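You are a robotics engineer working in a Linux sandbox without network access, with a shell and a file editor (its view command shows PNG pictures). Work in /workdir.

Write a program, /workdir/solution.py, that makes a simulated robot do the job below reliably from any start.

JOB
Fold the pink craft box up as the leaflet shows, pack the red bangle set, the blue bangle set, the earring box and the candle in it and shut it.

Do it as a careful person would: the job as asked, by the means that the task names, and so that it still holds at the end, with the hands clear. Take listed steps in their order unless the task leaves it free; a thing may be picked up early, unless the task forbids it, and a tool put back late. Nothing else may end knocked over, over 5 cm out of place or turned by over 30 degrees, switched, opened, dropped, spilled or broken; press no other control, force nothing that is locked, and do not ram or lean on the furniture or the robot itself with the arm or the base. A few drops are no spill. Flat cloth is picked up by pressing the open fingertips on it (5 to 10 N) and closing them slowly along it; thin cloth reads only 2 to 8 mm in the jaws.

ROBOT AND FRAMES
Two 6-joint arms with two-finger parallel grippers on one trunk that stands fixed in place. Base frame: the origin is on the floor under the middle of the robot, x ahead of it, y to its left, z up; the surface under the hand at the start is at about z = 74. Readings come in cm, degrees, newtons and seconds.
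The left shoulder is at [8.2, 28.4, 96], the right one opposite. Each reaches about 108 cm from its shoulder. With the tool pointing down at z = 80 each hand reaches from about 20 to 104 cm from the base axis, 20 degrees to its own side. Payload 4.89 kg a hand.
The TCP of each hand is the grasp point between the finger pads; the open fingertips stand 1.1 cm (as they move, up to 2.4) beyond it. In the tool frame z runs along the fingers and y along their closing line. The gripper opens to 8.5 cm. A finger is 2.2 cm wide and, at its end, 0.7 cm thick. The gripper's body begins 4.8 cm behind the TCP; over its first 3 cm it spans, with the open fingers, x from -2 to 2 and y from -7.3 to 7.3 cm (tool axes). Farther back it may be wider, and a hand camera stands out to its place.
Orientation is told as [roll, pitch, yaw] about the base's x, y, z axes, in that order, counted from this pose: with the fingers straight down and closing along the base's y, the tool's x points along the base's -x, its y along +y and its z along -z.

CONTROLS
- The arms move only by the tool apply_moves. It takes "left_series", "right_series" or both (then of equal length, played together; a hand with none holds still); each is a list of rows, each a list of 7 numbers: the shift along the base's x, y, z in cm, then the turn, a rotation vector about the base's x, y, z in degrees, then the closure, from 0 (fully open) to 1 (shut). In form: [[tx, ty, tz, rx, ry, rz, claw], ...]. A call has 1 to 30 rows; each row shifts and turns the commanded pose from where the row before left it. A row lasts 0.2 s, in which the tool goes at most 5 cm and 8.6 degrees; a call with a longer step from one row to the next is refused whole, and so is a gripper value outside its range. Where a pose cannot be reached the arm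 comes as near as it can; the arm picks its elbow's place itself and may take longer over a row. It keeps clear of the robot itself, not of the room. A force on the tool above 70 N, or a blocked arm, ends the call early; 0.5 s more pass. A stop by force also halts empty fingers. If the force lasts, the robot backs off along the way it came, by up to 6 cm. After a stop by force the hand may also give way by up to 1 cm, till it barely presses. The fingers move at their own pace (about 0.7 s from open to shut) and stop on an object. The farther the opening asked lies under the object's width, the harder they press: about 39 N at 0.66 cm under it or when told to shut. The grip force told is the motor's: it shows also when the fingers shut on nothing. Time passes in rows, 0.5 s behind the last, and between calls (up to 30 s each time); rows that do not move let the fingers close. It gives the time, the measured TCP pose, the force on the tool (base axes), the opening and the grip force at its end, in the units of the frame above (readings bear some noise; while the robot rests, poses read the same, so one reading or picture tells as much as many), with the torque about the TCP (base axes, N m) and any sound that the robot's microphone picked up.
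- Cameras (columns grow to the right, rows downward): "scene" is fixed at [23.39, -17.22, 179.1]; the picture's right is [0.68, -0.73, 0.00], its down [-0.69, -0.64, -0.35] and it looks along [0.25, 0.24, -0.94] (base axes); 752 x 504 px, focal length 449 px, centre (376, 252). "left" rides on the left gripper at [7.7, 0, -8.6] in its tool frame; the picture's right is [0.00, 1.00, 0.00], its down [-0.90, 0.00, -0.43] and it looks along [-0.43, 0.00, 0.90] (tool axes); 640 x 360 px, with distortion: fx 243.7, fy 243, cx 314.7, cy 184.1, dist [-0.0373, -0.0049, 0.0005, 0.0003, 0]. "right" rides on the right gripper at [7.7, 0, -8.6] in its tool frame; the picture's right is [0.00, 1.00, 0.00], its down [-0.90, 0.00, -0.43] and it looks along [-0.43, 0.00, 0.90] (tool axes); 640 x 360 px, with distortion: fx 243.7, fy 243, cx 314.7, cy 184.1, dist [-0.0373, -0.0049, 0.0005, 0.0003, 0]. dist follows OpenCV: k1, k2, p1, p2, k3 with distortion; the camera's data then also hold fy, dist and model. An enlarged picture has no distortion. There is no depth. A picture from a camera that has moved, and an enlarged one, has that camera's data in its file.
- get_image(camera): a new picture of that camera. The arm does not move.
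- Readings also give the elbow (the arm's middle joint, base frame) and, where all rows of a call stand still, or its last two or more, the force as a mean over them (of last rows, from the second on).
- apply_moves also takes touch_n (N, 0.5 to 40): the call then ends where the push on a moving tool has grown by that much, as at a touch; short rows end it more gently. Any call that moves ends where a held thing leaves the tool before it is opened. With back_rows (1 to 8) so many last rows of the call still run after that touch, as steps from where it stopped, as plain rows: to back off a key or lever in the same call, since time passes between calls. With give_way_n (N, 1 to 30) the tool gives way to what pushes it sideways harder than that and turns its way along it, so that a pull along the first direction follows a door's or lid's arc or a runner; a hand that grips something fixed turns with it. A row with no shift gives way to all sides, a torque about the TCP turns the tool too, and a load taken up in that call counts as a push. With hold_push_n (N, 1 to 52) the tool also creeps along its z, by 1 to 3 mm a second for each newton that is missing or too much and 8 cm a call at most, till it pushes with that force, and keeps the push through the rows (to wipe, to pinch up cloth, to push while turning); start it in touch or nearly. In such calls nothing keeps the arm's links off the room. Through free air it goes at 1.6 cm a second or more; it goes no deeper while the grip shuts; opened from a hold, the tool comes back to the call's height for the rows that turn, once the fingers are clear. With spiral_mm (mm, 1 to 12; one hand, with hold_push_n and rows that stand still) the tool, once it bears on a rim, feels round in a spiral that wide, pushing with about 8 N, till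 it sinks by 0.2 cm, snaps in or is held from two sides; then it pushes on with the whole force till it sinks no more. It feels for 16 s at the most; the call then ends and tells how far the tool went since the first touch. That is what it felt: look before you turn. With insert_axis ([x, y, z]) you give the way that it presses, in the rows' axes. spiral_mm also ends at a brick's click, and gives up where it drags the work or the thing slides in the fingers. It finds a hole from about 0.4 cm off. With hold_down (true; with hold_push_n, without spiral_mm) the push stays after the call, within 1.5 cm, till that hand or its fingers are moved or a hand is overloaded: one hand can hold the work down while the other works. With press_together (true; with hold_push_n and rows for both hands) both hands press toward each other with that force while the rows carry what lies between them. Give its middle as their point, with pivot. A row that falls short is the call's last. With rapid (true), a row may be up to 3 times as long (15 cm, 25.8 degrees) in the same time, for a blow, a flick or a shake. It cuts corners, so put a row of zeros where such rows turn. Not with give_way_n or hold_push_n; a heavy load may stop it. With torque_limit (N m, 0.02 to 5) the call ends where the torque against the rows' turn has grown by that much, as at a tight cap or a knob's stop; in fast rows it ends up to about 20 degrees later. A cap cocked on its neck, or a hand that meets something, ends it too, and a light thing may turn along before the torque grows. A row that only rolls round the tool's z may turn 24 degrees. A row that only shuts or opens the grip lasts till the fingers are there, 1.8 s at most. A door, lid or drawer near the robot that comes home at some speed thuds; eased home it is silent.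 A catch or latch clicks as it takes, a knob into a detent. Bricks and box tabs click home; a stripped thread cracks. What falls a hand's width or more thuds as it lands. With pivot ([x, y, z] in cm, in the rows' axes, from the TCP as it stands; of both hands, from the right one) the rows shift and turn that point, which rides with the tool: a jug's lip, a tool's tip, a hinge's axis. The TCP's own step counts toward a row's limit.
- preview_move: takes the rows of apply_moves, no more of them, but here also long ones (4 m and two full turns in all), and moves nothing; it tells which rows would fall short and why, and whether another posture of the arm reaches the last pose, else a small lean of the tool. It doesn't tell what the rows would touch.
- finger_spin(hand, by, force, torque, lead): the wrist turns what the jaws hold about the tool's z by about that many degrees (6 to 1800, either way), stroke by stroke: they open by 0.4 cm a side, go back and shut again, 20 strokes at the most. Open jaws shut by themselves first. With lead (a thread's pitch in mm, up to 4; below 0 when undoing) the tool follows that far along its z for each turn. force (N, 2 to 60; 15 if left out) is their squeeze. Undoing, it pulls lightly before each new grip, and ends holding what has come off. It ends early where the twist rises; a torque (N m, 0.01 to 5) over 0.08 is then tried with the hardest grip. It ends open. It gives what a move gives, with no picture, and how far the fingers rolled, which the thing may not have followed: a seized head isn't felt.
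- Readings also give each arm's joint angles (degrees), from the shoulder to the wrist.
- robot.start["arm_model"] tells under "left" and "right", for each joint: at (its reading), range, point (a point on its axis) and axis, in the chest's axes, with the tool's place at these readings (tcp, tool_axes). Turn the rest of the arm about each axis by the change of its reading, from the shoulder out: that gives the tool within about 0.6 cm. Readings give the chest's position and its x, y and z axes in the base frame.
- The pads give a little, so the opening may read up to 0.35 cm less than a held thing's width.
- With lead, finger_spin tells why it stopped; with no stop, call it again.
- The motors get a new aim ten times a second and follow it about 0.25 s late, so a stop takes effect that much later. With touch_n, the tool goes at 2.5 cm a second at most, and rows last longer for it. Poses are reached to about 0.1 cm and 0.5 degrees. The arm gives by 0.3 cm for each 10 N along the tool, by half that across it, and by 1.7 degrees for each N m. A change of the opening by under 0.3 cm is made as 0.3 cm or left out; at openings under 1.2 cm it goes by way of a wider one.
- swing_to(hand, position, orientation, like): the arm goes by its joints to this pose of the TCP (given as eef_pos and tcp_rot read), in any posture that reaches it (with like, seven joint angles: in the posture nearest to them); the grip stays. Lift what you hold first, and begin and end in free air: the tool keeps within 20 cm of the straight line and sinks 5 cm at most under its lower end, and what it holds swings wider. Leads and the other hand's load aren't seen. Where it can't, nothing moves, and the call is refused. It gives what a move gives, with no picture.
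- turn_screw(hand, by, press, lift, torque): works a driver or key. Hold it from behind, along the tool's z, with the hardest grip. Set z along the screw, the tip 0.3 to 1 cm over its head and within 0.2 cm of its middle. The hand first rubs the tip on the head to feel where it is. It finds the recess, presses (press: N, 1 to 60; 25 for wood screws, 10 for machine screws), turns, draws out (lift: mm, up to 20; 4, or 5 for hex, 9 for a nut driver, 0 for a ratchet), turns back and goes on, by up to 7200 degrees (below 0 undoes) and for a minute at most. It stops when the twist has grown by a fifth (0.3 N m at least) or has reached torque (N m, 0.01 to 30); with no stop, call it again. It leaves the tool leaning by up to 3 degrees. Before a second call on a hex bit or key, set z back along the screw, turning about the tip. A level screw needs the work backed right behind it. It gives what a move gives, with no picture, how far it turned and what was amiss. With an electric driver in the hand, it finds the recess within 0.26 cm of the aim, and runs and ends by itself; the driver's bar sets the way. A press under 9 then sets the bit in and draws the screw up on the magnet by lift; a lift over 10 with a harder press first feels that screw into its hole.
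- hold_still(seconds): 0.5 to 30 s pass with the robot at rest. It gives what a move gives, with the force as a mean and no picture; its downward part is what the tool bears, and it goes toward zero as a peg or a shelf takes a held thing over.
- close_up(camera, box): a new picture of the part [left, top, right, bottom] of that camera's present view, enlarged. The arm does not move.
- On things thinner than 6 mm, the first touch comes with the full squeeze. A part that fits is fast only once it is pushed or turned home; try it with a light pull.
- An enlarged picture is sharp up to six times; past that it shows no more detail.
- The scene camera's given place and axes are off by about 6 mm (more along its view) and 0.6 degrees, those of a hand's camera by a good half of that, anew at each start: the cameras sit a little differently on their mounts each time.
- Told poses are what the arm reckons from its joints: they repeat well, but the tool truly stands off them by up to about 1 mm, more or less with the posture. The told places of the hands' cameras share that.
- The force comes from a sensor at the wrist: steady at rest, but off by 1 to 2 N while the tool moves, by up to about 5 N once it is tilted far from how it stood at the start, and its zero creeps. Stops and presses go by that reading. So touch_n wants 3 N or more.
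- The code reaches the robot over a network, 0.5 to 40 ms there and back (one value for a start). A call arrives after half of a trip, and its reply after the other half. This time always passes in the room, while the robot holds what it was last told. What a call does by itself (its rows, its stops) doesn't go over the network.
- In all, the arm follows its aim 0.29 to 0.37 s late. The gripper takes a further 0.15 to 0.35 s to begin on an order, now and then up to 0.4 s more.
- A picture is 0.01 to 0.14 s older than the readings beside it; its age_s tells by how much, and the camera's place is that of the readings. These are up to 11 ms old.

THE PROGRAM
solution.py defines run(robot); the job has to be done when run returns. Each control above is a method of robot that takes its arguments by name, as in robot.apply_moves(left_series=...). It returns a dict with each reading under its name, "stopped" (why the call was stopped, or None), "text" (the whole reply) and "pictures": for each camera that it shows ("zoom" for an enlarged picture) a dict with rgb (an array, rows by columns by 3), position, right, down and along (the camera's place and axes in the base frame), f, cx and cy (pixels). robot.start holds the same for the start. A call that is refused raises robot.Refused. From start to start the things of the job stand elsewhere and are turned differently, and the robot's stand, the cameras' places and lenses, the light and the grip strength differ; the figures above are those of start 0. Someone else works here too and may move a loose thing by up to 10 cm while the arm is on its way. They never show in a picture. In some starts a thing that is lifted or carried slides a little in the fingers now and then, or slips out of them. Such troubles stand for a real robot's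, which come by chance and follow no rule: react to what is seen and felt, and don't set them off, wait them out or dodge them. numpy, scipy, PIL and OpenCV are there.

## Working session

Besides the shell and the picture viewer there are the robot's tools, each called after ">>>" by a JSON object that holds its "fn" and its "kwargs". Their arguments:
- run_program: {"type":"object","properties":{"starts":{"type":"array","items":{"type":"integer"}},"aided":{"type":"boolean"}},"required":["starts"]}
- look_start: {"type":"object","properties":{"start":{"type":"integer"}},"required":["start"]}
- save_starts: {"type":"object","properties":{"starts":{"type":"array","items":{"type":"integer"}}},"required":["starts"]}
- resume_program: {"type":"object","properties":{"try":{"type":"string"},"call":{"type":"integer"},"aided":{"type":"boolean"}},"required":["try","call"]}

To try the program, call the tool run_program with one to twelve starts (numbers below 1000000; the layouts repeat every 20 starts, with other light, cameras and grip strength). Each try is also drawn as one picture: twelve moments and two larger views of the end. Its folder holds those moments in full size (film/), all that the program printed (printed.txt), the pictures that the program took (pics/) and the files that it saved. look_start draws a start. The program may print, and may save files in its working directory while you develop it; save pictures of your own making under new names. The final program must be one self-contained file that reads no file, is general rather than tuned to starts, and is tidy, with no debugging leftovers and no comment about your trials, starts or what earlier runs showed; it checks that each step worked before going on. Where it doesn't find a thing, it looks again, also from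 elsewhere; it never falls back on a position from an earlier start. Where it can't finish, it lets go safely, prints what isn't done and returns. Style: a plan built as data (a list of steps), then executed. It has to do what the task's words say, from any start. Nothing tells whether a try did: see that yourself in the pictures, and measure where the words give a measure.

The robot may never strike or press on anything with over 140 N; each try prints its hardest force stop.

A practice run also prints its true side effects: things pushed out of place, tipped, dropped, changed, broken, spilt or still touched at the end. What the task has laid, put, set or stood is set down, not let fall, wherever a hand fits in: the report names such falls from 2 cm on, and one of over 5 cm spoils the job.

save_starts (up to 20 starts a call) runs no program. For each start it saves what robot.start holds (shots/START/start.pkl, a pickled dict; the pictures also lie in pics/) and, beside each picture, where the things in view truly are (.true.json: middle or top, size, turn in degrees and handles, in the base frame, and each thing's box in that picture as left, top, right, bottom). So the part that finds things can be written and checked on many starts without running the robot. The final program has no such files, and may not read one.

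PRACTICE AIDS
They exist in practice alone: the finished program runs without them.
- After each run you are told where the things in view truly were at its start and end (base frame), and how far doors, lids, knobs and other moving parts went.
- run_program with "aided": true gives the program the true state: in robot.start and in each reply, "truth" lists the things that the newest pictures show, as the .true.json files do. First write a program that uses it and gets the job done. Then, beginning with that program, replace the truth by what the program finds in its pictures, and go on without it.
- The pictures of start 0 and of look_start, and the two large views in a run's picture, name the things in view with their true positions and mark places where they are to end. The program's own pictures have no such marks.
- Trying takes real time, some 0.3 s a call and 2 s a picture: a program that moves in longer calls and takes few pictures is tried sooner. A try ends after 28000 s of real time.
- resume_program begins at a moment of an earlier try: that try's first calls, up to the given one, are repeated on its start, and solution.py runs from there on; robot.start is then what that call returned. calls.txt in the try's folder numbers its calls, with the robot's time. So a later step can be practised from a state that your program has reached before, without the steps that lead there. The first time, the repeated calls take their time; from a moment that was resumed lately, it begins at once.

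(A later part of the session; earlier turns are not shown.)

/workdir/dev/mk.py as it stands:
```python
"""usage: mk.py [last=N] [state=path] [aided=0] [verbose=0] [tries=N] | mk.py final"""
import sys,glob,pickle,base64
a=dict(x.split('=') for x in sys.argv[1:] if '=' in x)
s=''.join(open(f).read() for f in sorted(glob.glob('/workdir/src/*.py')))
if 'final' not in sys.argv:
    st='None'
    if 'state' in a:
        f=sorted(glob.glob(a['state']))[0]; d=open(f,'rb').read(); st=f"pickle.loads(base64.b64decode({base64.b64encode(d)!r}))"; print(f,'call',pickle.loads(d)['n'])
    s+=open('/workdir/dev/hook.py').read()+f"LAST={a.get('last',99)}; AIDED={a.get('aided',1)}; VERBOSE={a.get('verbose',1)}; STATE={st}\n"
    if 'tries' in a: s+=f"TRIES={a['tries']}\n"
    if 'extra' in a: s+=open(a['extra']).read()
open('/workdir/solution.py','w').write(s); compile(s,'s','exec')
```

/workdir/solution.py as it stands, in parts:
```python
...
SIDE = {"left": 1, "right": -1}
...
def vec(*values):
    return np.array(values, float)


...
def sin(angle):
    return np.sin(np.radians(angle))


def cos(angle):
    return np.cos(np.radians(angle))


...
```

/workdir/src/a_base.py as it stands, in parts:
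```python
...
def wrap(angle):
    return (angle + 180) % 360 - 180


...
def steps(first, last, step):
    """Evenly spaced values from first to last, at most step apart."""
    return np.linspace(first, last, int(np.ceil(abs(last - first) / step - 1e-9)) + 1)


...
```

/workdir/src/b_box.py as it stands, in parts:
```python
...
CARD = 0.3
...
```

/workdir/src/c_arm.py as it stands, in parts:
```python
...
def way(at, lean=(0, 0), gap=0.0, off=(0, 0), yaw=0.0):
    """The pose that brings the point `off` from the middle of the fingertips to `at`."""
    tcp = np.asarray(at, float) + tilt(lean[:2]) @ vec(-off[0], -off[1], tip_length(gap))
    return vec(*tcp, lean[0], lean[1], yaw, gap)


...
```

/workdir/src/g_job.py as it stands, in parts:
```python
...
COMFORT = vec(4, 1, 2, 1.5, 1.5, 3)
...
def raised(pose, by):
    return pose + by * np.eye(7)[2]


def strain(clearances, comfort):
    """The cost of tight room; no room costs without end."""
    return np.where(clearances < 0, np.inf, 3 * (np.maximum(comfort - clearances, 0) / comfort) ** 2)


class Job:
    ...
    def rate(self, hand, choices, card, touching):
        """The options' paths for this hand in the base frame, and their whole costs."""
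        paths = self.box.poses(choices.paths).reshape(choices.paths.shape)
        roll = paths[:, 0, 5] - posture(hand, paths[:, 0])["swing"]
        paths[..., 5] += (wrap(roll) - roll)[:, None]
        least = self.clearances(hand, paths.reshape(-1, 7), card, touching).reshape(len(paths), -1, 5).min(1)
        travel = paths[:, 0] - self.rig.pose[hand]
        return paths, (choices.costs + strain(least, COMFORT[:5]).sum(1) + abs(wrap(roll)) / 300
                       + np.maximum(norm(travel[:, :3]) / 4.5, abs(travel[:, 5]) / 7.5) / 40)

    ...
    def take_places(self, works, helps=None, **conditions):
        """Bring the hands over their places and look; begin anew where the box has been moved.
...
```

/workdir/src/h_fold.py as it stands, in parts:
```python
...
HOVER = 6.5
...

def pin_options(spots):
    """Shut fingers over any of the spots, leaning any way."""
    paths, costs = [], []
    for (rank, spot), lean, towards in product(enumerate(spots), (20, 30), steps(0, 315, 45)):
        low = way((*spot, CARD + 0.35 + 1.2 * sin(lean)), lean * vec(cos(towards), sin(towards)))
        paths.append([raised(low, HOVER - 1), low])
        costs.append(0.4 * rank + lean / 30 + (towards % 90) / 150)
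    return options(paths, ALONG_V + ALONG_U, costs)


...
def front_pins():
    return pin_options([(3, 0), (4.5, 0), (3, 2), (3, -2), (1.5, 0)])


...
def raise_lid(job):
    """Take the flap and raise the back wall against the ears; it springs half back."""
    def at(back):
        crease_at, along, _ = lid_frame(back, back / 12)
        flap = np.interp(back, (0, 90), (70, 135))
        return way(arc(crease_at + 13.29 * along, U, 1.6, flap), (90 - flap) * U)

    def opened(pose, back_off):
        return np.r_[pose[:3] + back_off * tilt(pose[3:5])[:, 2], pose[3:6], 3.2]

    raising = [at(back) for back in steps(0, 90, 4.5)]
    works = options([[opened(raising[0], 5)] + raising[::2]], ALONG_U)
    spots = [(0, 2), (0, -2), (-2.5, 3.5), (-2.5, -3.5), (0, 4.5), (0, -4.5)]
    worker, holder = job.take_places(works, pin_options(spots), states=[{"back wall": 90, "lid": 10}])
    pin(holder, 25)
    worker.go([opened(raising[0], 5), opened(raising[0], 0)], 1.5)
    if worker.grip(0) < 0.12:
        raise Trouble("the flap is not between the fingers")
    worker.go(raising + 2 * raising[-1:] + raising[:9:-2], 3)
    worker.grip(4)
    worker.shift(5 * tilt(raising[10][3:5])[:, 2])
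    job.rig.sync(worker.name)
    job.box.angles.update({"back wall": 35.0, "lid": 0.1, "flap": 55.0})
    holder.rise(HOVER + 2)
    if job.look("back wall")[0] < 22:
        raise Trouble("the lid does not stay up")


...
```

```bash
cd /workdir && python - <<'EOF'
import re
s=open('src/h_fold.py').read()
s=s.replace('''def pin_options(spots):
    """Shut fingers over any of the spots, leaning any way."""
    paths, costs = [], []
    for (rank, spot), lean, towards in product(enumerate(spots), (20, 30), steps(0, 315, 45)):
        low = way((*spot, CARD + 0.35 + 1.2 * sin(lean)), lean * vec(cos(towards), sin(towards)))
        paths.append([raised(low, HOVER - 1), low])
        costs.append(0.4 * rank + lean / 30 + (towards % 90) / 150)
''','''def pin_options(spots, leans=(20, 30), bearings=steps(0, 315, 45)):
    """Shut fingers over any of the spots, leaning towards any of the bearings."""
    paths, costs = [], []
    for (rank, spot), lean, towards in product(enumerate(spots), leans, bearings):
        low = way((*spot, CARD + 0.35 + 1.2 * sin(lean)), lean * vec(cos(towards), sin(towards)))
        paths.append([raised(low, HOVER - 1), low])
        costs.append(0.4 * rank + lean / 30 + abs(sin(2 * towards)) / 3)
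''')
s=s.replace('''    spots = [(0, 2), (0, -2), (-2.5, 3.5), (-2.5, -3.5), (0, 4.5), (0, -4.5)]
    worker, holder = job.take_places(works, pin_options(spots), states=[{"back wall": 90, "lid": 10}])
''','''    pins = pin_options([(0, 2), (0, -2), (-2, 2), (-2, -2)], (25, 32, 39), (90, 105, 120, -90, -105, -120))
    worker, holder = job.take_places(works, pins, states=[{"back wall": 90, "lid": 10}])
''')
s=s.replace("return pin_options([(3, 0), (4.5, 0), (3, 2), (3, -2), (1.5, 0)])","return pin_options([(3, 0), (4.5, 0), (3, 2), (3, -2), (6, 0)], (22, 30, 38), steps(-90, 90, 30))")
open('src/h_fold.py','w').write(s)
EOF
(python dev/fake.py q 0 1 2 3 4 5 6 7 8 9 > /tmp/f1.txt 2>&1 &) ; python dev/fake.py q 10 11 12 13 14 15 16 17 18 19 > /tmp/f2.txt 2>&1; sleep 20; cat /tmp/f1.txt /tmp/f2.txt | grep -v ' pack ' | cut -c1-220; cat /tmp/f1.txt /tmp/f2.txt | grep FAIL | grep pack
```

```text
0 total 415 174
1 make room at the back 12s r [0.  8.2 0.  0.  0. ] cl [9.  9.  9.  9.  4.4] ap 99.0 0.0s PARK
1 total 443 182
2 make room at the back 12s l [ 0.  -8.2  0.   0.   0. ] cl [9.  9.  9.  9.  4.4] ap 99.0 0.0s PARK
2 total 416 174
3 total 438 187
4 make room at the back 12s r [0.  8.2 0.  0.  0. ] cl [9.  9.  9.  9.  4.4] ap 99.0 0.0s PARK
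4 total 427 175
5 total 443 183
6 total 439 181
7 total 435 187
8 total 431 180
9 total 436 182
10 total 450 188
11 total 421 173
12 total 438 182
13 total 410 174
14 make room at the back 12s l [ 0.  -8.2  0.   0.   0. ] cl [9.  9.  9.  9.  4.4] ap 99.0 0.0s PARK
14 total 435 182
15 total 429 181
16 make room at the back 12s l [ 0.  -8.2  0.   0.   0. ] cl [9.  9.  9.  9.  4.4] ap 99.0 0.0s PARK
16 total 434 182
17 roll the inner wall over the ears 30s l [-17.1   0.  -10.   -0.  -90. ] r [ 6.  0. 38.  0. 90.] cl [9.  4.8 9.  9.  1.7] ap 3.1 1.0s PARK
17 total 429 179
18 total 415 173
19 total 439 183
0 FAIL pack the earring box no free way for the right hand ['r [ 9.5 21.1  0.   0.  35. ] cl [9.  9.  9.  9.  7.3] ap 99.0 0.0s', 'PARK']
2 FAIL pack the blue bangle set no free way for the left hand ['l [ 16.9 -21.5   0.    0.  -15. ] cl [9.  9.  2.4 6.7 6.7] ap 99.0 0.1s', 'PARK']
4 FAIL pack the earring box no free way for the right hand ['r [ 22.6  20.8   0.    0.  -12. ] cl [9.  9.  1.1 9.  5.8] ap 99.0 0.0s', 'PARK']
8 FAIL pack the red bangle set no free way for the left hand ['r [ 1.7 20.9  0.   0.   0. ] cl [7.  9.  9.  6.3 5.6] ap 99.0 0.0s', 'r [-2.6  3.2  0.   0.   0. ] cl [9. 9. 9. 9. 2.] ap 99.0 0.0s', 'PARK']
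11 FAIL pack the red bangle set no free way for the right hand ['r [13.6 26.   0.   0.   0. ] cl [9.  9.  3.1 4.2 9. ] ap 99.0 0.1s', 'PARK']
13 FAIL pack the candle no free way for the left hand ['l [  1.7 -26.3   0.    0.    0. ] cl [9.  9.  8.9 9.  9. ] ap 99.0 0.0s', 'PARK']
17 FAIL pack the blue bangle set no free way for the left hand ['l [  9.5 -20.    0.    0.    0. ] cl [9.  9.  9.  9.  5.3] ap 99.0 0.0s', 'PARK']
17 FAIL pack the earring box no free way for the left hand ['r [ 9.5 22.5  0.   0.  47. ] cl [9.  9.  7.1 9.  8.1] ap 99.0 0.0s', 'r [3.8 3.5 0.  0.  0. ] cl [9.  9.  9.  4.7 2. ] ap 99.0 0.0s', 'PARK']
18 FAIL pack the blue bangle set no free way for the left hand ['l [ 26.4 -22.    0.    0.  -15. ] cl [9.  9.  2.4 9.  9. ] ap 99.0 0.0s', 'PARK']
```

```bash
cd /workdir && python - <<'EOF'
s=open('src/g_job.py').read()
s=s.replace('''        return paths, (choices.costs + strain(least, COMFORT[:5]).sum(1) + abs(wrap(roll)) / 300
''','''        across = np.maximum(-SIDE[hand] * paths[:, 0, 1], 0)
        return paths, (choices.costs + strain(least, COMFORT[:5]).sum(1) + abs(wrap(roll)) / 300 + (across / 12) ** 2
''')
open('src/g_job.py','w').write(s)
EOF
(python dev/fake.py q 0 1 2 3 4 5 6 7 8 9 > /tmp/f1.txt 2>&1 &) ; python dev/fake.py q 10 11 12 13 14 15 16 17 18 19 > /tmp/f2.txt 2>&1; sleep 20; cat /tmp/f1.txt /tmp/f2.txt | grep -v ' pack ' | grep -v total | cut -c1-220; cat /tmp/f1.txt /tmp/f2.txt | grep FAIL | grep pack; python dev/mk.py last=4 tries=1
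```

```text
1 make room at the back 12s r [0.  8.2 0.  0.  0. ] cl [9.  9.  9.  9.  4.4] ap 99.0 0.0s PARK
14 make room at the back 12s l [ 0.  -8.2  0.   0.   0. ] cl [9.  9.  9.  9.  4.4] ap 99.0 0.0s PARK
```

>>> {"fn": "run_program", "kwargs": {"starts": [3,5,14,17], "aided": true}}

```text
start 3: the program ran to its end; ended at 121 s after 74 calls; force stops 1, the hardest at 70 N; side effects: none; picture: runs/030_start3/film.png
truly, at the start (base frame, cm): pink craft box middle [38.8, 6.6, 74.1], turned -105.0 degrees; bangle set middle [34.2, 27.6, 74.9], turned -141.0 degrees; pink craft box inside top [39.0, 6.5, 74.3], turned -105.0 degrees; bangle set middle [44.4, -16.6, 74.9], turned -22.0 degrees; earring box middle [60.4, 20.3, 74.9], turned 67.0 degrees; candle middle [32.7, -16.4, 74.9], turned -57.0 degrees; pink craft box left back ear middle [50.5, 14.2, 74.1], turned to 0.0 degrees (shut 90.0, open 0.0); pink craft box left lid wing middle [59.2, 10.8, 74.1], turned to 0.0 degrees (shut 90.0, open 0.0); pink craft box left side middle [41.5, 16.6, 74.1], turned to 0.0 degrees (shut 90.0, open 0.0); pink craft box right lid wing middle [54.3, -7.3, 74.1], turned to 0.0 degrees (shut 90.0, open 0.0); pearl coil middle [55.6, -33.4, 74.5], turned 170.0 degrees; pink craft box lid flap middle [64.7, -0.4, 74.1], turned to 0.0 degrees (shut 90.0, open 0.0); pink craft box right back ear middle [45.2, -5.9, 74.1], turned to 0.0 degrees (shut 90.0, open 0.0); pearl coil middle [49.0, -33.4, 74.5], turned 40.0 degrees; pink craft box lid middle [56.5, 1.8, 74.1], turned to -0.0 degrees (shut 90.0, open 0.0); pink craft box left front ear middle [32.2, 19.1, 74.1], turned to -0.0 degrees (shut 90.0, open 0.0)
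truly, at the end (base frame, cm): pink craft box middle [39.0, 6.5, 74.1], turned -105.0 degrees; bangle set middle [34.2, 27.6, 74.9], turned -141.0 degrees; pink craft box inside top [39.2, 6.5, 74.3], turned -105.0 degrees; bangle set middle [44.4, -16.6, 74.9], turned -22.0 degrees; earring box middle [60.4, 20.3, 74.9], turned 67.0 degrees; candle middle [32.7, -16.4, 74.9], turned -57.0 degrees; pink craft box left front ear middle [32.0, 17.6, 76.3], turned to -5.0 degrees (shut 90.0, open 0.0); pink craft box right side middle [36.8, -1.7, 76.4], turned to 79.5 degrees (shut 90.0, open 0.0); pink craft box right back ear middle [45.3, -5.2, 76.1], turned to -28.1 degrees (shut 90.0, open 0.0); pink craft box left side middle [41.3, 14.9, 76.4], turned to 78.2 degrees (shut 90.0, open 0.0); pink craft box right front ear middle [27.4, -0.5, 76.1], turned to -27.0 degrees (shut 90.0, open 0.0); pink craft box wall top middle [27.4, 9.7, 74.2], turned to -0.0 degrees (shut 90.0, open 0.0); pink craft box front wall middle [29.9, 9.0, 74.2], turned to 1.1 degrees (shut 90.0, open 0.0); pink craft box back wall middle [48.2, 4.1, 74.1], turned to 0.0 degrees (shut 90.0, open 0.0); pink craft box inner wall middle [25.0, 10.3, 74.3], turned to -0.0 degrees (shut 90.0, open 0.0); pink craft box left back ear middle [50.4, 13.2, 76.2], turned to -18.3 degrees (shut 90.0, open 0.0)
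truly, parts that move: pink craft box left back ear turns from 90 (shut) to 0 (open) degrees: 0 at the start, -34.5 to 0.1 on the way, -18.3 at the end; pink craft box left lid wing turns from 90 (shut) to 0 (open) degrees: 0 at the start, 0 to 0 on the way, 0 at the end; pink craft box left side turns from 90 (shut) to 0 (open) degrees: 0 at the start, 0 to 149 on the way, 78.2 at the end; pink craft box right lid wing turns from 90 (shut) to 0 (open) degrees: 0 at the start, 0 to 0 on the way, -0 at the end; pink craft box lid flap turns from 90 (shut) to 0 (open) degrees: 0 at the start, 0 to 0 on the way, 0 at the end; pink craft box right back ear turns from 90 (shut) to 0 (open) degrees: 0 at the start, -46.7 to 0.1 on the way, -28.1 at the end; pink craft box lid turns from 90 (shut) to 0 (open) degrees: -0 at the start, -0 to -0 on the way, -0 at the end; pink craft box left front ear turns from 90 (shut) to 0 (open) degrees: -0 at the start, -34.5 to 5.9 on the way, -5 at the end
fold the left ears in: stopped in row 9 (left hand): the force on the tool passed its limit at 70 N (the readings are from after the stop)
Not done: fold the left ears in; fold the right ears in

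start 5: the program ran to its end; ended at 112 s after 67 calls; force stops 0; side effects: none; picture: runs/030_start5/film.png
truly, at the start (base frame, cm): pink craft box middle [49.8, -9.0, 74.1], turned -87.0 degrees; bangle set middle [35.6, 11.1, 74.9], turned -89.0 degrees; pink craft box inside top [50.0, -9.0, 74.3], turned -87.0 degrees; bangle set middle [57.1, -31.7, 74.9], turned 58.0 degrees; earring box middle [67.0, 12.1, 74.9], turned -125.0 degrees; candle middle [45.9, -32.7, 74.9], turned 6.0 degrees; pearl coil middle [60.6, -48.4, 74.5], turned 170.0 degrees; pink craft box left back ear middle [58.5, 1.9, 74.1], turned to 0.0 degrees (shut 90.0, open 0.0); pink craft box left lid wing middle [67.8, 1.4, 74.1], turned to 0.0 degrees (shut 90.0, open 0.0); pearl coil middle [54.0, -48.4, 74.5], turned 40.0 degrees; pink craft box left side middle [49.2, 1.4, 74.1], turned to 0.0 degrees (shut 90.0, open 0.0); pearl coil middle [60.6, -55.0, 74.5], turned -80.0 degrees; pearl coil middle [54.0, -55.0, 74.5], turned -150.0 degrees; pearl coil middle [47.4, -48.4, 74.5], turned 110.0 degrees; pink craft box right back ear middle [59.8, -18.8, 74.1], turned to 0.0 degrees (shut 90.0, open 0.0); pink craft box back wall middle [59.2, -8.5, 74.1], turned to -0.0 degrees (shut 90.0, open 0.0)
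truly, at the end (base frame, cm): pink craft box middle [49.9, -9.1, 74.1], turned -87.0 degrees; bangle set middle [35.6, 11.1, 74.9], turned -89.0 degrees; pink craft box inside top [50.1, -9.1, 74.3], turned -87.0 degrees; bangle set middle [57.1, -31.7, 74.9], turned 58.0 degrees; earring box middle [67.0, 12.1, 74.9], turned -125.0 degrees; candle middle [45.9, -32.7, 74.9], turned 6.0 degrees; pink craft box left side middle [49.4, -0.5, 76.4], turned to 78.0 degrees (shut 90.0, open 0.0); pink craft box right side middle [50.4, -17.7, 76.4], turned to 78.2 degrees (shut 90.0, open 0.0); pink craft box left back ear middle [58.6, 0.9, 76.2], turned to -19.4 degrees (shut 90.0, open 0.0); pink craft box left front ear middle [39.9, -0.1, 76.2], turned to -19.4 degrees (shut 90.0, open 0.0); pink craft box right back ear middle [59.7, -18.0, 76.2], turned to -20.5 degrees (shut 90.0, open 0.0); pink craft box right front ear middle [41.0, -19.2, 76.2], turned to -20.5 degrees (shut 90.0, open 0.0); pink craft box front wall middle [40.5, -9.6, 74.2], turned to 0.0 degrees (shut 90.0, open 0.0); pink craft box back wall middle [59.3, -8.5, 74.2], turned to 0.0 degrees (shut 90.0, open 0.0); pink craft box wall top middle [37.9, -9.8, 74.2], turned to -0.0 degrees (shut 90.0, open 0.0); pink craft box inner wall middle [35.4, -9.9, 74.2], turned to -0.0 degrees (shut 90.0, open 0.0)
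truly, parts that move: pink craft box left back ear turns from 90 (shut) to 0 (open) degrees: 0 at the start, -35.7 to 0.1 on the way, -19.4 at the end; pink craft box left lid wing turns from 90 (shut) to 0 (open) degrees: 0 at the start, 0 to 0 on the way, 0 at the end; pink craft box left side turns from 90 (shut) to 0 (open) degrees: 0 at the start, 0 to 149.3 on the way, 78 at the end; pink craft box right back ear turns from 90 (shut) to 0 (open) degrees: 0 at the start, -37.1 to 0.1 on the way, -20.5 at the end; pink craft box back wall turns from 90 (shut) to 0 (open) degrees: -0 at the start, -0 to 0.2 on the way, 0 at the end; pink craft box right lid wing turns from 90 (shut) to 0 (open) degrees: 0 at the start, 0 to 0 on the way, -0 at the end; pink craft box right side turns from 90 (shut) to 0 (open) degrees: 0 at the start, 0 to 149.7 on the way, 78.2 at the end; pink craft box left front ear turns from 90 (shut) to 0 (open) degrees: -0 at the start, -35.8 to -0 on the way, -19.4 at the end
fold the left side up: the left side rests at 76 degrees
Not done: fold the left side up; fold the left ears in; fold the right ears in

start 14: the program ran to its end; ended at 145 s after 84 calls; force stops 0; side effects: none; picture: runs/030_start14/film.png
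truly, at the start (base frame, cm): pink craft box middle [44.6, 8.8, 74.1], turned -129.0 degrees; bangle set middle [31.4, 25.5, 74.9], turned -123.0 degrees; pink craft box inside top [44.7, 8.7, 74.3], turned -129.0 degrees; bangle set middle [53.5, -24.3, 74.9], turned -10.0 degrees; earring box middle [52.2, 26.5, 74.9], turned -78.0 degrees; candle middle [34.9, -19.0, 74.9], turned 169.0 degrees; pink craft box lid flap middle [65.4, -8.0, 74.1], turned to 0.0 degrees (shut 90.0, open 0.0); pink craft box right lid wing middle [53.1, -10.2, 74.1], turned to 0.0 degrees (shut 90.0, open 0.0); pink craft box left side middle [51.1, 16.9, 74.1], turned to 0.0 degrees (shut 90.0, open 0.0); pink craft box lid middle [58.8, -2.7, 74.1], turned to 0.0 degrees (shut 90.0, open 0.0); pink craft box left front ear middle [43.6, 23.0, 74.1], turned to -0.0 degrees (shut 90.0, open 0.0); pearl coil middle [55.6, -33.4, 74.5], turned 170.0 degrees; pink craft box left back ear middle [58.4, 11.0, 74.1], turned to 0.0 degrees (shut 90.0, open 0.0); pink craft box right back ear middle [45.3, -5.2, 74.1], turned to 0.0 degrees (shut 90.0, open 0.0); pink craft box left lid wing middle [64.9, 4.4, 74.1], turned to 0.0 degrees (shut 90.0, open 0.0); pearl coil middle [49.0, -33.4, 74.5], turned 40.0 degrees
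truly, at the end (base frame, cm): pink craft box middle [44.7, 8.9, 74.1], turned -129.0 degrees; bangle set middle [31.4, 25.5, 74.9], turned -123.0 degrees; pink craft box inside top [44.8, 8.8, 74.3], turned -129.0 degrees; bangle set middle [53.5, -24.3, 74.9], turned -10.0 degrees; earring box middle [52.2, 26.5, 74.9], turned -78.0 degrees; candle middle [34.9, -19.0, 74.9], turned 169.0 degrees; pink craft box left side middle [50.1, 15.6, 76.4], turned to 78.2 degrees (shut 90.0, open 0.0); pink craft box right side middle [39.3, 2.3, 76.4], turned to 79.2 degrees (shut 90.0, open 0.0); pink craft box left back ear middle [57.4, 9.8, 76.3], turned to -0.9 degrees (shut 90.0, open 0.0); pink craft box left front ear middle [42.9, 22.0, 76.3], turned to -8.1 degrees (shut 90.0, open 0.0); pink craft box right back ear middle [45.7, -4.3, 76.1], turned to -26.1 degrees (shut 90.0, open 0.0); pink craft box right front ear middle [31.2, 7.3, 76.1], turned to -25.3 degrees (shut 90.0, open 0.0); pink craft box back wall middle [52.0, 3.0, 74.2], turned to 0.4 degrees (shut 90.0, open 0.0); pink craft box front wall middle [37.4, 14.9, 74.2], turned to 0.9 degrees (shut 90.0, open 0.0); pink craft box wall top middle [35.4, 16.5, 74.2], turned to -0.6 degrees (shut 90.0, open 0.0); pink craft box inner wall middle [33.4, 18.1, 74.3], turned to 0.8 degrees (shut 90.0, open 0.0)
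truly, parts that move: pink craft box lid flap turns from 90 (shut) to 0 (open) degrees: 0 at the start, 0 to 0 on the way, 0 at the end; pink craft box right lid wing turns from 90 (shut) to 0 (open) degrees: 0 at the start, 0 to 0 on the way, 0 at the end; pink craft box left side turns from 90 (shut) to 0 (open) degrees: 0 at the start, 0 to 149 on the way, 78.2 at the end; pink craft box lid turns from 90 (shut) to 0 (open) degrees: 0 at the start, -0.5 to 0 on the way, -0.5 at the end; pink craft box left front ear turns from 90 (shut) to 0 (open) degrees: -0 at the start, -34.3 to -0 on the way, -8.1 at the end; pink craft box left back ear turns from 90 (shut) to 0 (open) degrees: 0 at the start, -34.3 to 0.1 on the way, -0.9 at the end; pink craft box right back ear turns from 90 (shut) to 0 (open) degrees: 0 at the start, -44 to 0.1 on the way, -26.1 at the end; pink craft box left lid wing turns from 90 (shut) to 0 (open) degrees: 0 at the start, 0 to 0.2 on the way, 0.2 at the end
fold the left ears in: the left ears do not stand square
Not done: fold the left ears in; fold the right ears in

start 17: the program ran to its end; ended at 143 s after 87 calls; force stops 0; side effects: none; picture: runs/030_start17/film.png
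truly, at the start (base frame, cm): pink craft box middle [37.4, -8.1, 74.1], turned -110.0 degrees; bangle set middle [31.6, 13.9, 74.9], turned -52.0 degrees; pink craft box inside top [37.6, -8.2, 74.3], turned -110.0 degrees; bangle set middle [36.2, -28.9, 74.9], turned 6.0 degrees; earring box middle [50.7, 11.0, 74.9], turned -63.0 degrees; candle middle [50.7, -39.5, 74.9], turned -81.0 degrees; pearl coil middle [50.6, -48.4, 74.5], turned 170.0 degrees; pearl coil middle [44.0, -48.4, 74.5], turned 40.0 degrees; pink craft box right lid wing middle [51.7, -23.3, 74.1], turned to 0.0 degrees (shut 90.0, open 0.0); pearl coil middle [50.6, -55.0, 74.5], turned -80.0 degrees; pearl coil middle [37.4, -48.4, 74.5], turned 110.0 degrees; pearl coil middle [44.0, -55.0, 74.5], turned -150.0 degrees; pink craft box right back ear middle [42.7, -21.1, 74.1], turned to 0.0 degrees (shut 90.0, open 0.0); pink craft box left back ear middle [49.8, -1.5, 74.1], turned to 0.0 degrees (shut 90.0, open 0.0); pearl coil middle [37.4, -55.0, 74.5], turned 5.0 degrees; pink craft box lid flap middle [62.6, -17.2, 74.1], turned to 0.0 degrees (shut 90.0, open 0.0)
truly, at the end (base frame, cm): pink craft box middle [37.6, -8.1, 74.1], turned -110.0 degrees; bangle set middle [31.6, 13.9, 74.9], turned -52.0 degrees; pink craft box inside top [37.8, -8.2, 74.3], turned -110.0 degrees; bangle set middle [36.2, -28.9, 74.9], turned 6.0 degrees; earring box middle [50.7, 11.0, 74.9], turned -63.0 degrees; candle middle [50.7, -39.5, 74.9], turned -81.0 degrees; pink craft box left side middle [40.5, 0.0, 76.4], turned to 77.6 degrees (shut 90.0, open 0.0); pink craft box right side middle [34.7, -16.1, 76.4], turned to 80.9 degrees (shut 90.0, open 0.0); pink craft box left back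 ear middle [46.2, -4.7, 76.9], turned to 87.3 degrees (shut 90.0, open 0.0); pink craft box left front ear middle [33.0, -0.2, 77.0], turned to 86.1 degrees (shut 90.0, open 0.0); pink craft box right back ear middle [42.7, -20.4, 76.1], turned to -32.1 degrees (shut 90.0, open 0.0); pink craft box right front ear middle [25.5, -14.4, 76.1], turned to -31.0 degrees (shut 90.0, open 0.0); pink craft box front wall middle [28.7, -4.9, 74.2], turned to 0.1 degrees (shut 90.0, open 0.0); pink craft box back wall middle [46.5, -11.3, 74.2], turned to 0.2 degrees (shut 90.0, open 0.0); pink craft box wall top middle [26.3, -4.1, 74.2], turned to 1.0 degrees (shut 90.0, open 0.0); pink craft box inner wall middle [23.9, -3.2, 74.2], turned to -0.0 degrees (shut 90.0, open 0.0)
truly, parts that move: pink craft box right lid wing turns from 90 (shut) to 0 (open) degrees: 0 at the start, 0 to 0 on the way, -0 at the end; pink craft box right back ear turns from 90 (shut) to 0 (open) degrees: 0 at the start, -55.3 to 0.1 on the way, -32.1 at the end; pink craft box left back ear turns from 90 (shut) to 0 (open) degrees: 0 at the start, -30.3 to 122.7 on the way, 87.3 at the end; pink craft box lid flap turns from 90 (shut) to 0 (open) degrees: 0 at the start, 0 to 0 on the way, 0 at the end; pink craft box right side turns from 90 (shut) to 0 (open) degrees: 0 at the start, 0 to 154.9 on the way, 80.9 at the end; pink craft box back wall turns from 90 (shut) to 0 (open) degrees: -0 at the start, -0 to 0.4 on the way, 0.2 at the end; pink craft box left side turns from 90 (shut) to 0 (open) degrees: 0 at the start, 0 to 147.9 on the way, 77.6 at the end; pink craft box left lid wing turns from 90 (shut) to 0 (open) degrees: 0 at the start, 0 to 0 on the way, -0 at the end
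fold the left ears in: the left ears do not stand square
Not done: fold the left ears in; fold the right ears in
```

```bash
cd /workdir && cat dev/e7.py dev/e8.py dev/e9.py dev/e10.py | cut -c1-260; cat runs/030_start17/log.txt | cut -c1-200
```

```text
def run(robot):
    B=begin(robot); look(B)
    h,o='right','left'
    B.path({k:[(at(B,(0,sv*12.5,9),ori(B,0,(0,sv,0),15),TIP),ori(B,0,(0,sv,0),15),1),(at(B,(0,sv*12.5,2.8),ori(B,0,(0,sv,0),15),TIP),None,1)] for k,sv in(('right',-1),('left',1))})
    B.path({k:[(at(B,(0,sv*8.9,3.2),ori(B,0,(0,sv,0),15),TIP),None,1)] for k,sv in(('right',-1),('left',1))},speed=.5)
    B.path({k:[(at(B,(0,sv*11.5,3.2),ori(B,0,(0,sv,0),15),TIP),None,1),(at(B,(0,sv*12.5,10),ori(B,0,(0,sv,0),15),TIP),None,1)] for k,sv in(('right',-1),('left',1))},speed=1.5); look(B)
    B.go(h,B.F.p(-17,-3,12),ori(B,90))
    press(B,o,5.5,0,ori(B,-90,(1,.7,0),22),30)
    e=(-1,0,0); look(B)
    H=(-12.,0,.15)
    pry(B,h,H,e,4.65,90,top=78); 
    R=ori(B,90,e,4.5); side=np.sign((B.F.R@V(*e))@R[:,1])
    B.go(h,at(B,(-17.8,0,3.5),R,pad(.3,side)),speed=1.5); look(B,'pried',at=(-5,0,2))
    B.go(h,at(B,(-17.6,0,.45),R,pad(.3,side)),speed=1.5)
    P=[]
    for t in np.arange(15,88,4):
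        c=cw(np.interp(t,[40,87],[6,1.6])); p=arc(H,e,4.65,t,.15); p[2]=max(.45,p[2]-np.interp(t,[55,87],[1.6,2.1]))
        R=ori(B,90,e,np.interp(t,[60,87],[4.5,0]))
        P.append((at(B,p,R,pad(c,side)),R,c))
    B.path({h:P}); show(B,h); look(B,'pried2',at=(-5,0,2))
    R=ori(B,90)
    B.go(h,at(B,(-12.1,0,2.7),R,TIP),R); B.go(h,None,None,1); rest(B,h,2); show(B,h); look(B,'grip',at=(-5,0,2))
    P=[]
    for a in np.arange(0,91,5):
        t=np.interp(a,[0,60,90],[90,90,110]); link=np.interp(a,[0,60,90],[65,92,115])
        A=arc((-7.17,0,.15),e,4.55,a); I=arc(A,e,.63,link); R=ori(B,90,(1,0,0),t-90)
        P.append((at(B,arc(I,e,2.1,t),R,TIP),R,None))
    B.path({h:P[:7]}); show(B,h); look(B,'a30',at=(-5,0,2))
    B.path({h:P[7:13]}); show(B,h); look(B,'a60',at=(-5,0,2))
    B.path({h:P[13:]}); show(B,h); look(B,'a90',at=(-5,0,2))
    B.path({h:P[:9:-1]}); B.go(h,None,None,cw(3.8)); rest(B,h); up(B,h,4); look(B,'free',at=(-5,0,2))
    w=3.8; c=cw(w); R=ori(B,90,e,10); side=np.sign(B.F.R[:,0]@R[:,1]); o2=V(0,side*(w/2+.35),tiplen(c))
    B.go(h,at(B,(-14.5,0,10),R,o2),R,c); B.go(h,at(B,(-14.5,0,6.4),R,o2),speed=2)
    B.go(h,at(B,(-8,0,6.8),R,o2),speed=.8); show(B,h); look(B,'p8',at=(-5,0,2))
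    P=[]
    for ph in np.arange(34,125,7.):
        R=ori(B,90,e,np.interp(ph,[20,60,90,120],[10,25,25,12])); P.append((at(B,roll_pt(90,ph,3.1,.45),R,o2),R,None))
    B.path({h:P[:4]},speed=.6); show(B,h); look(B,'r55',at=(-5,0,2)); B.pic(h,name='h55')
    B.path({h:P[4:8]},speed=.6); show(B,h); look(B,'r83',at=(-5,0,2)); B.pic(h,name='h83')
    B.path({h:P[8:]},speed=.6); show(B,h); look(B,'r118',at=(-5,0,2)); B.pic(h,name='h118')
    for w,z,a in ((3.2,2.6,8),(2.4,2,4),(1.6,1.6,0),(.8,1.5,0)):
        c=cw(w); R=ori(B,90,e,a)
        B.go(h,at(B,(-7.32,0,z),R,pad(c,-side)),R,c,speed=.4); rest(B,h); show(B,h); B.pic(h,name=f'w{w}'); ang(B)
    B.go(h,None,None,cw(3)); rest(B,h); up(B,h,8); look(B,'end',at=(-5,0,2)); B.pic(h,name='hend')
def run(robot):
    B=begin(robot); look(B)
    h,o='right','left'; e=(-1,0,0)
    up(B,o,6)
    R=ori(B,-180,(1,0,0),8); off=V(0,0,tiplen(0))
    B.go(o,at(B,(6.9,0,9),R,off),R,0); B.go(o,at(B,(6.9,0,5.8),R,off),speed=2)
    B.go(o,at(B,(6.9,0,4.6),R,off),speed=.4); show(B,o); B.pic(o,name='ears0'); ang(B)
    B.path({o:[(None,None,None)]*10},hold_push_n=22,hold_down=True,insert_axis=[0,0,-1]); show(B,o); B.pic(o,name='ears1'); look(B); print(tip(B,o,off))
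    w=3.8; c=cw(w); R=ori(B,90,e,10); side=np.sign(B.F.R[:,0]@R[:,1]); o2=V(0,side*(w/2+.35),tiplen(c))
    B.go(h,at(B,(-14.5,0,10),R,o2),R,c); B.go(h,at(B,(-14.5,0,6.4),R,o2),speed=2)
    B.go(h,at(B,(-8,0,6.8),R,o2),speed=.8); show(B,h); look(B,'p8',at=(-5,0,2))
    P=[]
    for ph in np.arange(34,125,7.):
        R=ori(B,90,e,np.interp(ph,[20,60,90,120],[10,25,25,12])); P.append((at(B,roll_pt(90,ph,3.1,.45),R,o2),R,None))
    B.path({h:P[:4]},speed=.6); show(B,h); look(B,'r55',at=(-5,0,2)); B.pic(h,name='h55')
    B.path({h:P[4:8]},speed=.6); show(B,h); look(B,'r83',at=(-5,0,2)); B.pic(h,name='h83')
    B.path({h:P[8:]},speed=.6); show(B,h); look(B,'r118',at=(-5,0,2)); B.pic(h,name='h118')
    for w,z,a in ((3.2,2.6,8),(2.4,2,4),(1.6,1.6,0),(.8,1.5,0)):
        c=cw(w); R=ori(B,90,e,a)
        B.go(h,at(B,(-7.32,0,z),R,pad(c,-side)),R,c,speed=.4); rest(B,h); show(B,h); B.pic(o,name=f'w{w}'); ang(B)
    B.go(h,None,None,cw(3)); rest(B,h); up(B,h,8); look(B,'end',at=(-5,0,2)); B.pic(h,name='hend')
    up(B,o,8); look(B,'end2',at=(-5,0,2))
def run(robot):
    B=begin(robot); look(B)
    h,o='right','left'; e=(-1,0,0)
    R=ori(B,90,e,0); side=np.sign(B.F.R[:,0]@R[:,1])
    B.claw[h]=cw(.5)
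    B.go(h,at(B,(-6.85,0,2.3),R,TIP),R,cw(.5),turn=2); rest(B,h); show(B,h); B.pic(o); ang(B); print(B.read[h+'_finger_force'])
    for i in range(5):
        B.go(h,B.cmd[h][0]-.5*Z,speed=.2); rest(B,h); show(B,h); B.pic(o); ang(B); print(B.read[h+'_finger_force'])
        if B.read[h+'_force'][2]>48: break
    B.sync(h); B.go(h,None,None,cw(3)); rest(B,h); up(B,h,8); look(B,'end',at=(-5,0,2)); B.pic(h,name='hend')
    up(B,o,8); look(B,'end2',at=(-5,0,2))
def run(robot):
    B=begin(robot); look(B)
    h,o='right','left'
    B.go(o,B.F.p(6,10,18),ori(B,-90)); B.go(o,B.F.p(14,14,18),ori(B,0))
    R=ori(B,90)
    B.go(h,at(B,(-6.85,0,8),R,TIP),R,cw(2.5)); B.go(h,at(B,(-6.85,0,2.5),R,TIP),speed=2); B.go(h,None,None,cw(.5)); rest(B,h)
    B.go(h,at(B,(-11.85,0,2.5),R,TIP),speed=1); B.go(h,None,None,cw(2.5)); rest(B,h); up(B,h,8); look(B,'drag',at=(0,0,2))
    for h,o,sv in (('right','left',-1),('left','right',1)):
        B.go(h,B.F.p(19.5,sv*16,14),ori(B),1)
        press(B,o,19.5,-sv*4.,ori(B,0,(0,-sv,0),22),32)
        H=(19.5,sv*7.7,.15); e=(0,sv,0)
        look(B,at=(10,0,0)); look(B,at=(19,0,0))
        pry(B,h,H,e,3.75,0,top=70); look(B,at=(19,0,0))
        R,off,r=fold(B,h,H,e,3.75,0,175,wait=1); look(B,f'over{sv}',at=(19,0,0))
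        unpush(B,h,H,e,R,off,r,170); look(B,at=(19,0,0))
        up(B,h,4); B.go(h,B.F.p(19,sv*20,16),ori(B)); up(B,o,10); look(B,at=(10,0,0))
    h,o='right','left'
    B.go(h,B.F.p(26,-3,14),ori(B,90),1)
    press(B,o,13.5,0,ori(B,-90,(-1,.7,0),22),30); look(B,at=(10,0,0))
    H=(24.95,0,.15); e=(1,0,0)
    pry(B,h,H,e,3.8,90,top=70); look(B,at=(19,0,0))
    R,off,r=fold(B,h,H,e,3.8,90,125,wait=1,lean=10); look(B,'overf',at=(19,0,0))
    unpush(B,h,H,e,R,off,r,125); look(B,'flap',at=(19,0,0)); up(B,o,10); B.go(h,B.F.p(19,-20,16),ori(B)); look(B,'end',at=(12,0,0),rad=18)
[0 0s] STEP 0 find the blank and the gifts real 1
[1 6s]    mv l 8 [-9.58 40.24 21.98] F [ 0.08 -0.5   0.  ] w 8.5 0.1
[3 7s]    mv r 4 [ 12.79 -21.85  21.96] F [ 0.   0.  -0.3] w 8.5 0.0
[5 7s]  plan l [ 5.    8.44 20.95  0.   25.   63.    8.52] 0.0s
[6 10s]    mv l 9 [ 5.03  8.46 20.93] F [0.63 0.01 1.7 ] w 8.5 0.0
[7 10s]  plan l [-1.    0.   11.05  0.    0.    0.    8.52] 0.0s
[8 13s]    mv l 11 [-1.02  0.   11.09] F [0.37 0.45 0.4 ] w 8.5 0.1
[10 15s]    mv l 3 [-0.92  0.04  2.53] F [ 0.52 -0.56 -0.2 ] w 8.5 0.0
[11 17s]    mv l 13 [-0.91 -0.01  1.39] F [0.34 0.23 0.6 ] w 8.5 0.2
[12 18s]    mv l 4 [-0.98  0.02  9.39] F [ 0.21  0.61 -0.4 ] w 8.5 0.1
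[12 18s]  plan l [  5.    -2.    13.05   0.     0.   -63.     8.52] 0.0s
[13 21s]    mv l 10 [ 5.06 -1.99 13.05] F [-0.01  0.32 -0.2 ] w 8.5 0.1
[15 24s]    mv l 12 [-9.57 40.16 21.91] F [ 0.44 -0.05 -0.3 ] w 8.5 0.1
[15 24s]  plan r [  5.    -8.44  20.95  -0.   -25.   -63.     8.52] 0.0s
[16 28s]    mv r 13 [ 5.09 -8.45 20.98] F [-1.48  0.85 -1.1 ] w 8.5 0.0
[17 28s]  plan r [-1.    0.   11.05  0.    0.    0.    8.52] 0.0s
[18 31s]    mv r 11 [-1.05 -0.02 11.12] F [0.34 0.23 0.2 ] w 8.5 0.1
[19 31s]  plan r [ 5.    2.   13.05  0.    0.   63.    8.52] 0.0s
[20 33s]    mv r 10 [ 5.05  2.   12.89] F [-0.29  0.21 -0.2 ] w 8.5 0.0
[21 33s]  gift red bangle set False [-13.09  18.78] 0.66 err [-0.02  0.23] z 74.9 tilt 0  [2, 4, 7, 9, 14, 17, 19, 21]
[21 33s]  gift blue bangle set False [  5.91 -20.03] 0.7 err [0.01 0.07] z 74.9 tilt 0  [2, 4, 7, 9, 14, 17, 19, 21]
[21 33s]  gift earring box False [ 5.98 22.62] 0.92 err [0.11 0.24] z 74.9 tilt 0 0.4 [2, 4, 7, 9, 14, 17, 19, 21]
[21 33s]  gift candle False [ 23.06 -25.14] 0.72 err [-0.11  0.02] z 74.9 tilt 0  [2, 4, 7, 9, 14, 17, 19, 21]
[21 33s]  table 74.03 {'left': array([ 0.21,  0.26,  0.51, -0.18, -0.11,  0.18]), 'right': array([-0.02,  0.42,  0.4 ,  0.41, -0.08,  0.3 ]), 'scene': array([0., 0., 0., 0., 0., 0.])}
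[21 33s] STEP 1 fold the right side up real 57
[21 33s]  plan r [  0.   -10.65   8.58   0.    -4.5    0.     6.  ] l [ 0.    4.03  8.8   0.   30.    0.    0.  ] 1.6s
[22 42s]    mv r 10 [ -0.01 -10.66   8.67] F [-0.26  0.12  0.  ] w 5.98 0.0
[23 45s]    mv l 11 [-0.09  3.99  8.84] F [ 0.49 -0.46  2.5 ] w 0.0 23.5
[26 45s]  look [] [ 37.61  -7.98 -20.39] err [-0.12 -0.17  0.77] 
[27 47s]    mv l 4 [0.05 4.03 3.3 ] F [ 0.71 -0.48  2.4 ] w 0.0 23.3
[28 48s]    mv l 6 [0.1  4.07 2.36] F [-5.85  0.81 31.3 ] w 0.0 23.3
[29 50s]    mv r 4 [ -0.02 -10.7    2.69] F [ 0.28  0.1  -0.2 ] w 5.98 0.1
[30 51s]    mv r 8 [ -0.01 -10.68   2.22] F [-0.26  0.12  0.4 ] w 5.98 0.0
[31 53s]    mv r 5 [ 0.   -9.73  2.17] F [ -0.07 -13.58   0.9 ] w 6.23 7.0
[32 57s]    mv r 16 [-0.01 -8.87  6.53] F [-0.78  0.67 -0.1 ] w 5.98 0.0
[33 59s]    mv r 7 [  0.05 -15.41   5.78] F [-0.76  0.89 -0.5 ] w 0.0 23.3
[37 59s]  look ['rs'] [ 37.78  -8.03 -19.72] err [-0.26 -0.12 -0.38] rs=23/24
[38 67s]    mv r 29 [-0.01 -6.45  3.86] F [ -2.56 -10.05  16.  ] w 0.0 18.3
[39 70s]    mv r 13 [ -0.03 -11.41  10.37] F [-1.09  0.67 -1.  ] w 0.0 23.5
[40 71s]    mv l 4 [-0.14  4.07  9.73] F [ 0.71 -0.81  1.9 ] w 0.0 23.7
[43 71s]  look ['rs'] [ 37.68  -7.92 -19.97] err [-0.13 -0.19 -0.12] rs=80/81 rfe=0/-32 rbe=0/-32
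[43 71s] STEP 2 fold the left side up real 134
[43 71s]  plan l [ 0.   10.65  8.58  0.    4.5   0.    6.  ] r [ -0.    -4.03   8.8   -0.   -30.    90.     0.  ] 0.5s
[44 74s]    mv l 5 [ 0.08 10.67  8.59] F [ 0.39 -0.5   0.1 ] w 5.98 0.1
[45 78s]    mv r 14 [ 0.01 -4.05  8.67] F [-1.22  0.73 -1.1 ] w 0.0 23.5
[48 78s]  look [] [ 37.59  -7.96 -19.9 ] err [-0.06 -0.12 -0.2 ] rs=81/81 rfe=0/-32 rbe=0/-32
[49 80s]    mv r 4 [-0.01 -4.08  3.32] F [-2.12  1.15 -1.1 ] w 0.0 23.2
[50 81s]    mv r 6 [ 0.02 -4.09  2.95] F [-5.71  0.49 31.9 ] w 0.0 19.4
[51 83s]    mv l 4 [-0.05 10.62  2.65] F [ 0.04 -0.41  0.  ] w 5.98 0.1
[52 84s]    mv l 8 [-0.03 10.61  2.15] F [ 0.2  -0.25  0.3 ] w 5.98 0.0
[53 86s]    mv l 5 [0.04 9.6  2.06] F [1.05 7.08 0.5 ] w 6.16 3.8
[54 87s]    mv l 2 [0.06 9.51 2.05] F [-0.25 13.63  0.1 ] w 6.23 7.1
[55 91s]    mv l 16 [-0.01  8.7   6.51] F [ 0.37 -1.03  0.1 ] w 5.98 0.1
[56 93s]    mv l 7 [-0.02 15.51  5.73] F [ 0.33 -0.62  0.6 ] w 0.0 20.7
[60 93s]  look ['ls'] [ 37.78  -7.9  -19.52] err [-0.15 -0.23 -0.33] ls=26/25 rs=84/81 rfe=0/-32 rbe=0/-32
[61 101s]    mv l 29 [0.02 6.24 4.03] F [-3.8   5.02 20.6 ] w 0.0 20.5
[62 104s]    mv l 13 [-0.04 11.31 10.52] F [ 0.33 -0.63  0.2 ] w 0.0 21.1
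[63 106s]    mv r 4 [-0.24 -4.22 10.38] F [-1.85  1.04 -1.9 ] w 0.0 22.4
[66 106s]  look ['ls'] [ 37.64  -8.03 -19.83] err [-0.05 -0.09  0.21] ls=76/77 lfe=0/-14 lbe=0/-14 rs=81/81 rfe=0/-31 rbe=0/-32
[66 106s] STEP 3 fold the left ears in real 201
[66 106s]  plan l [-10.85  11.09   9.12   0.    13.86   0.     0.  ] r [ -0.    -3.81   8.78  -0.   -20.    90.     0.  ] 1.3s
[67 109s]    mv l 4 [-10.84  11.07   9.09] F [ 0.49 -0.78  0.8 ] w 0.0 20.8
[68 110s]    mv r 3 [ 0.04 -3.78  8.82] F [-0.89  0.1  -1.1 ] w 0.0 23.5
[71 110s]  look [] [ 37.6   -7.96 -19.84] err [ 0.01 -0.15  0.22] ls=69/77 lfe=0/-14 lbe=0/-14 rs=81/81 rfe=0/-31 rbe=0/-32
[72 112s]    mv r 4 [-0.02 -3.85  3.23] F [-1.41  0.66 -0.9 ] w 0.0 23.6
[73 114s]    mv r 6 [-0.04 -3.84  2.95] F [-5.82 -2.74 33.8 ] w 0.0 18.9
[74 115s]    mv l 1 [-10.8   11.54   8.82] F [ 0.44 -1.22  1.4 ] w 0.0 21.4
[75 121s]    mv l 30 [-7.54  5.86  5.89] F [ 0.78 -0.68  1.  ] w 0.0 21.0
[76 123s]    mv l 6 [-9.6   6.71 10.57] F [ 0.02 -0.63  0.8 ] w 0.0 20.8
[77 126s]    mv l 8 [10.87 11.53  8.74] F [ 0.27 -0.75  0.9 ] w 0.0 21.2
[78 132s]    mv l 30 [5.83 5.84 5.9 ] F [ 0.59 -0.74  0.8 ] w 0.0 20.1
[79 134s]    mv l 8 [ 9.6   6.67 10.59] F [ 0.69 -1.03  0.6 ] w 0.0 21.1
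[80 136s]    mv l 6 [ 0.02 12.07  5.53] F [ 0.62 -0.84  1.  ] w 0.0 21.0
[81 139s]    mv l 11 [ 0.03 12.04 10.33] F [ 0.4  -0.81  0.5 ] w 0.0 21.1
[82 140s]    mv r 4 [-0.03 -3.85 10.28] F [-1.24  0.19 -1.3 ] w 0.0 23.4
[85 140s]  look ['lfe', 'lbe'] [ 37.67  -8.01 -19.79] err [ 0.   -0.1   0.18] ls=77/78 lfe=86/86 lbe=88/87 rs=81/81 rfe=0/-31 rbe=0/-32
[85 140s] TROUBLE the left ears do not stand square
[86 142s]    mv l 2 [-0.04 12.06 13.26] F [ 0.37 -0.72  0.2 ] w 0.0 20.6
[87 143s]    mv r 2 [-0.1  -3.8  13.23] F [-1.12  0.45 -1.2 ] w 0.0 23.2
[87 143s] END real 271
```

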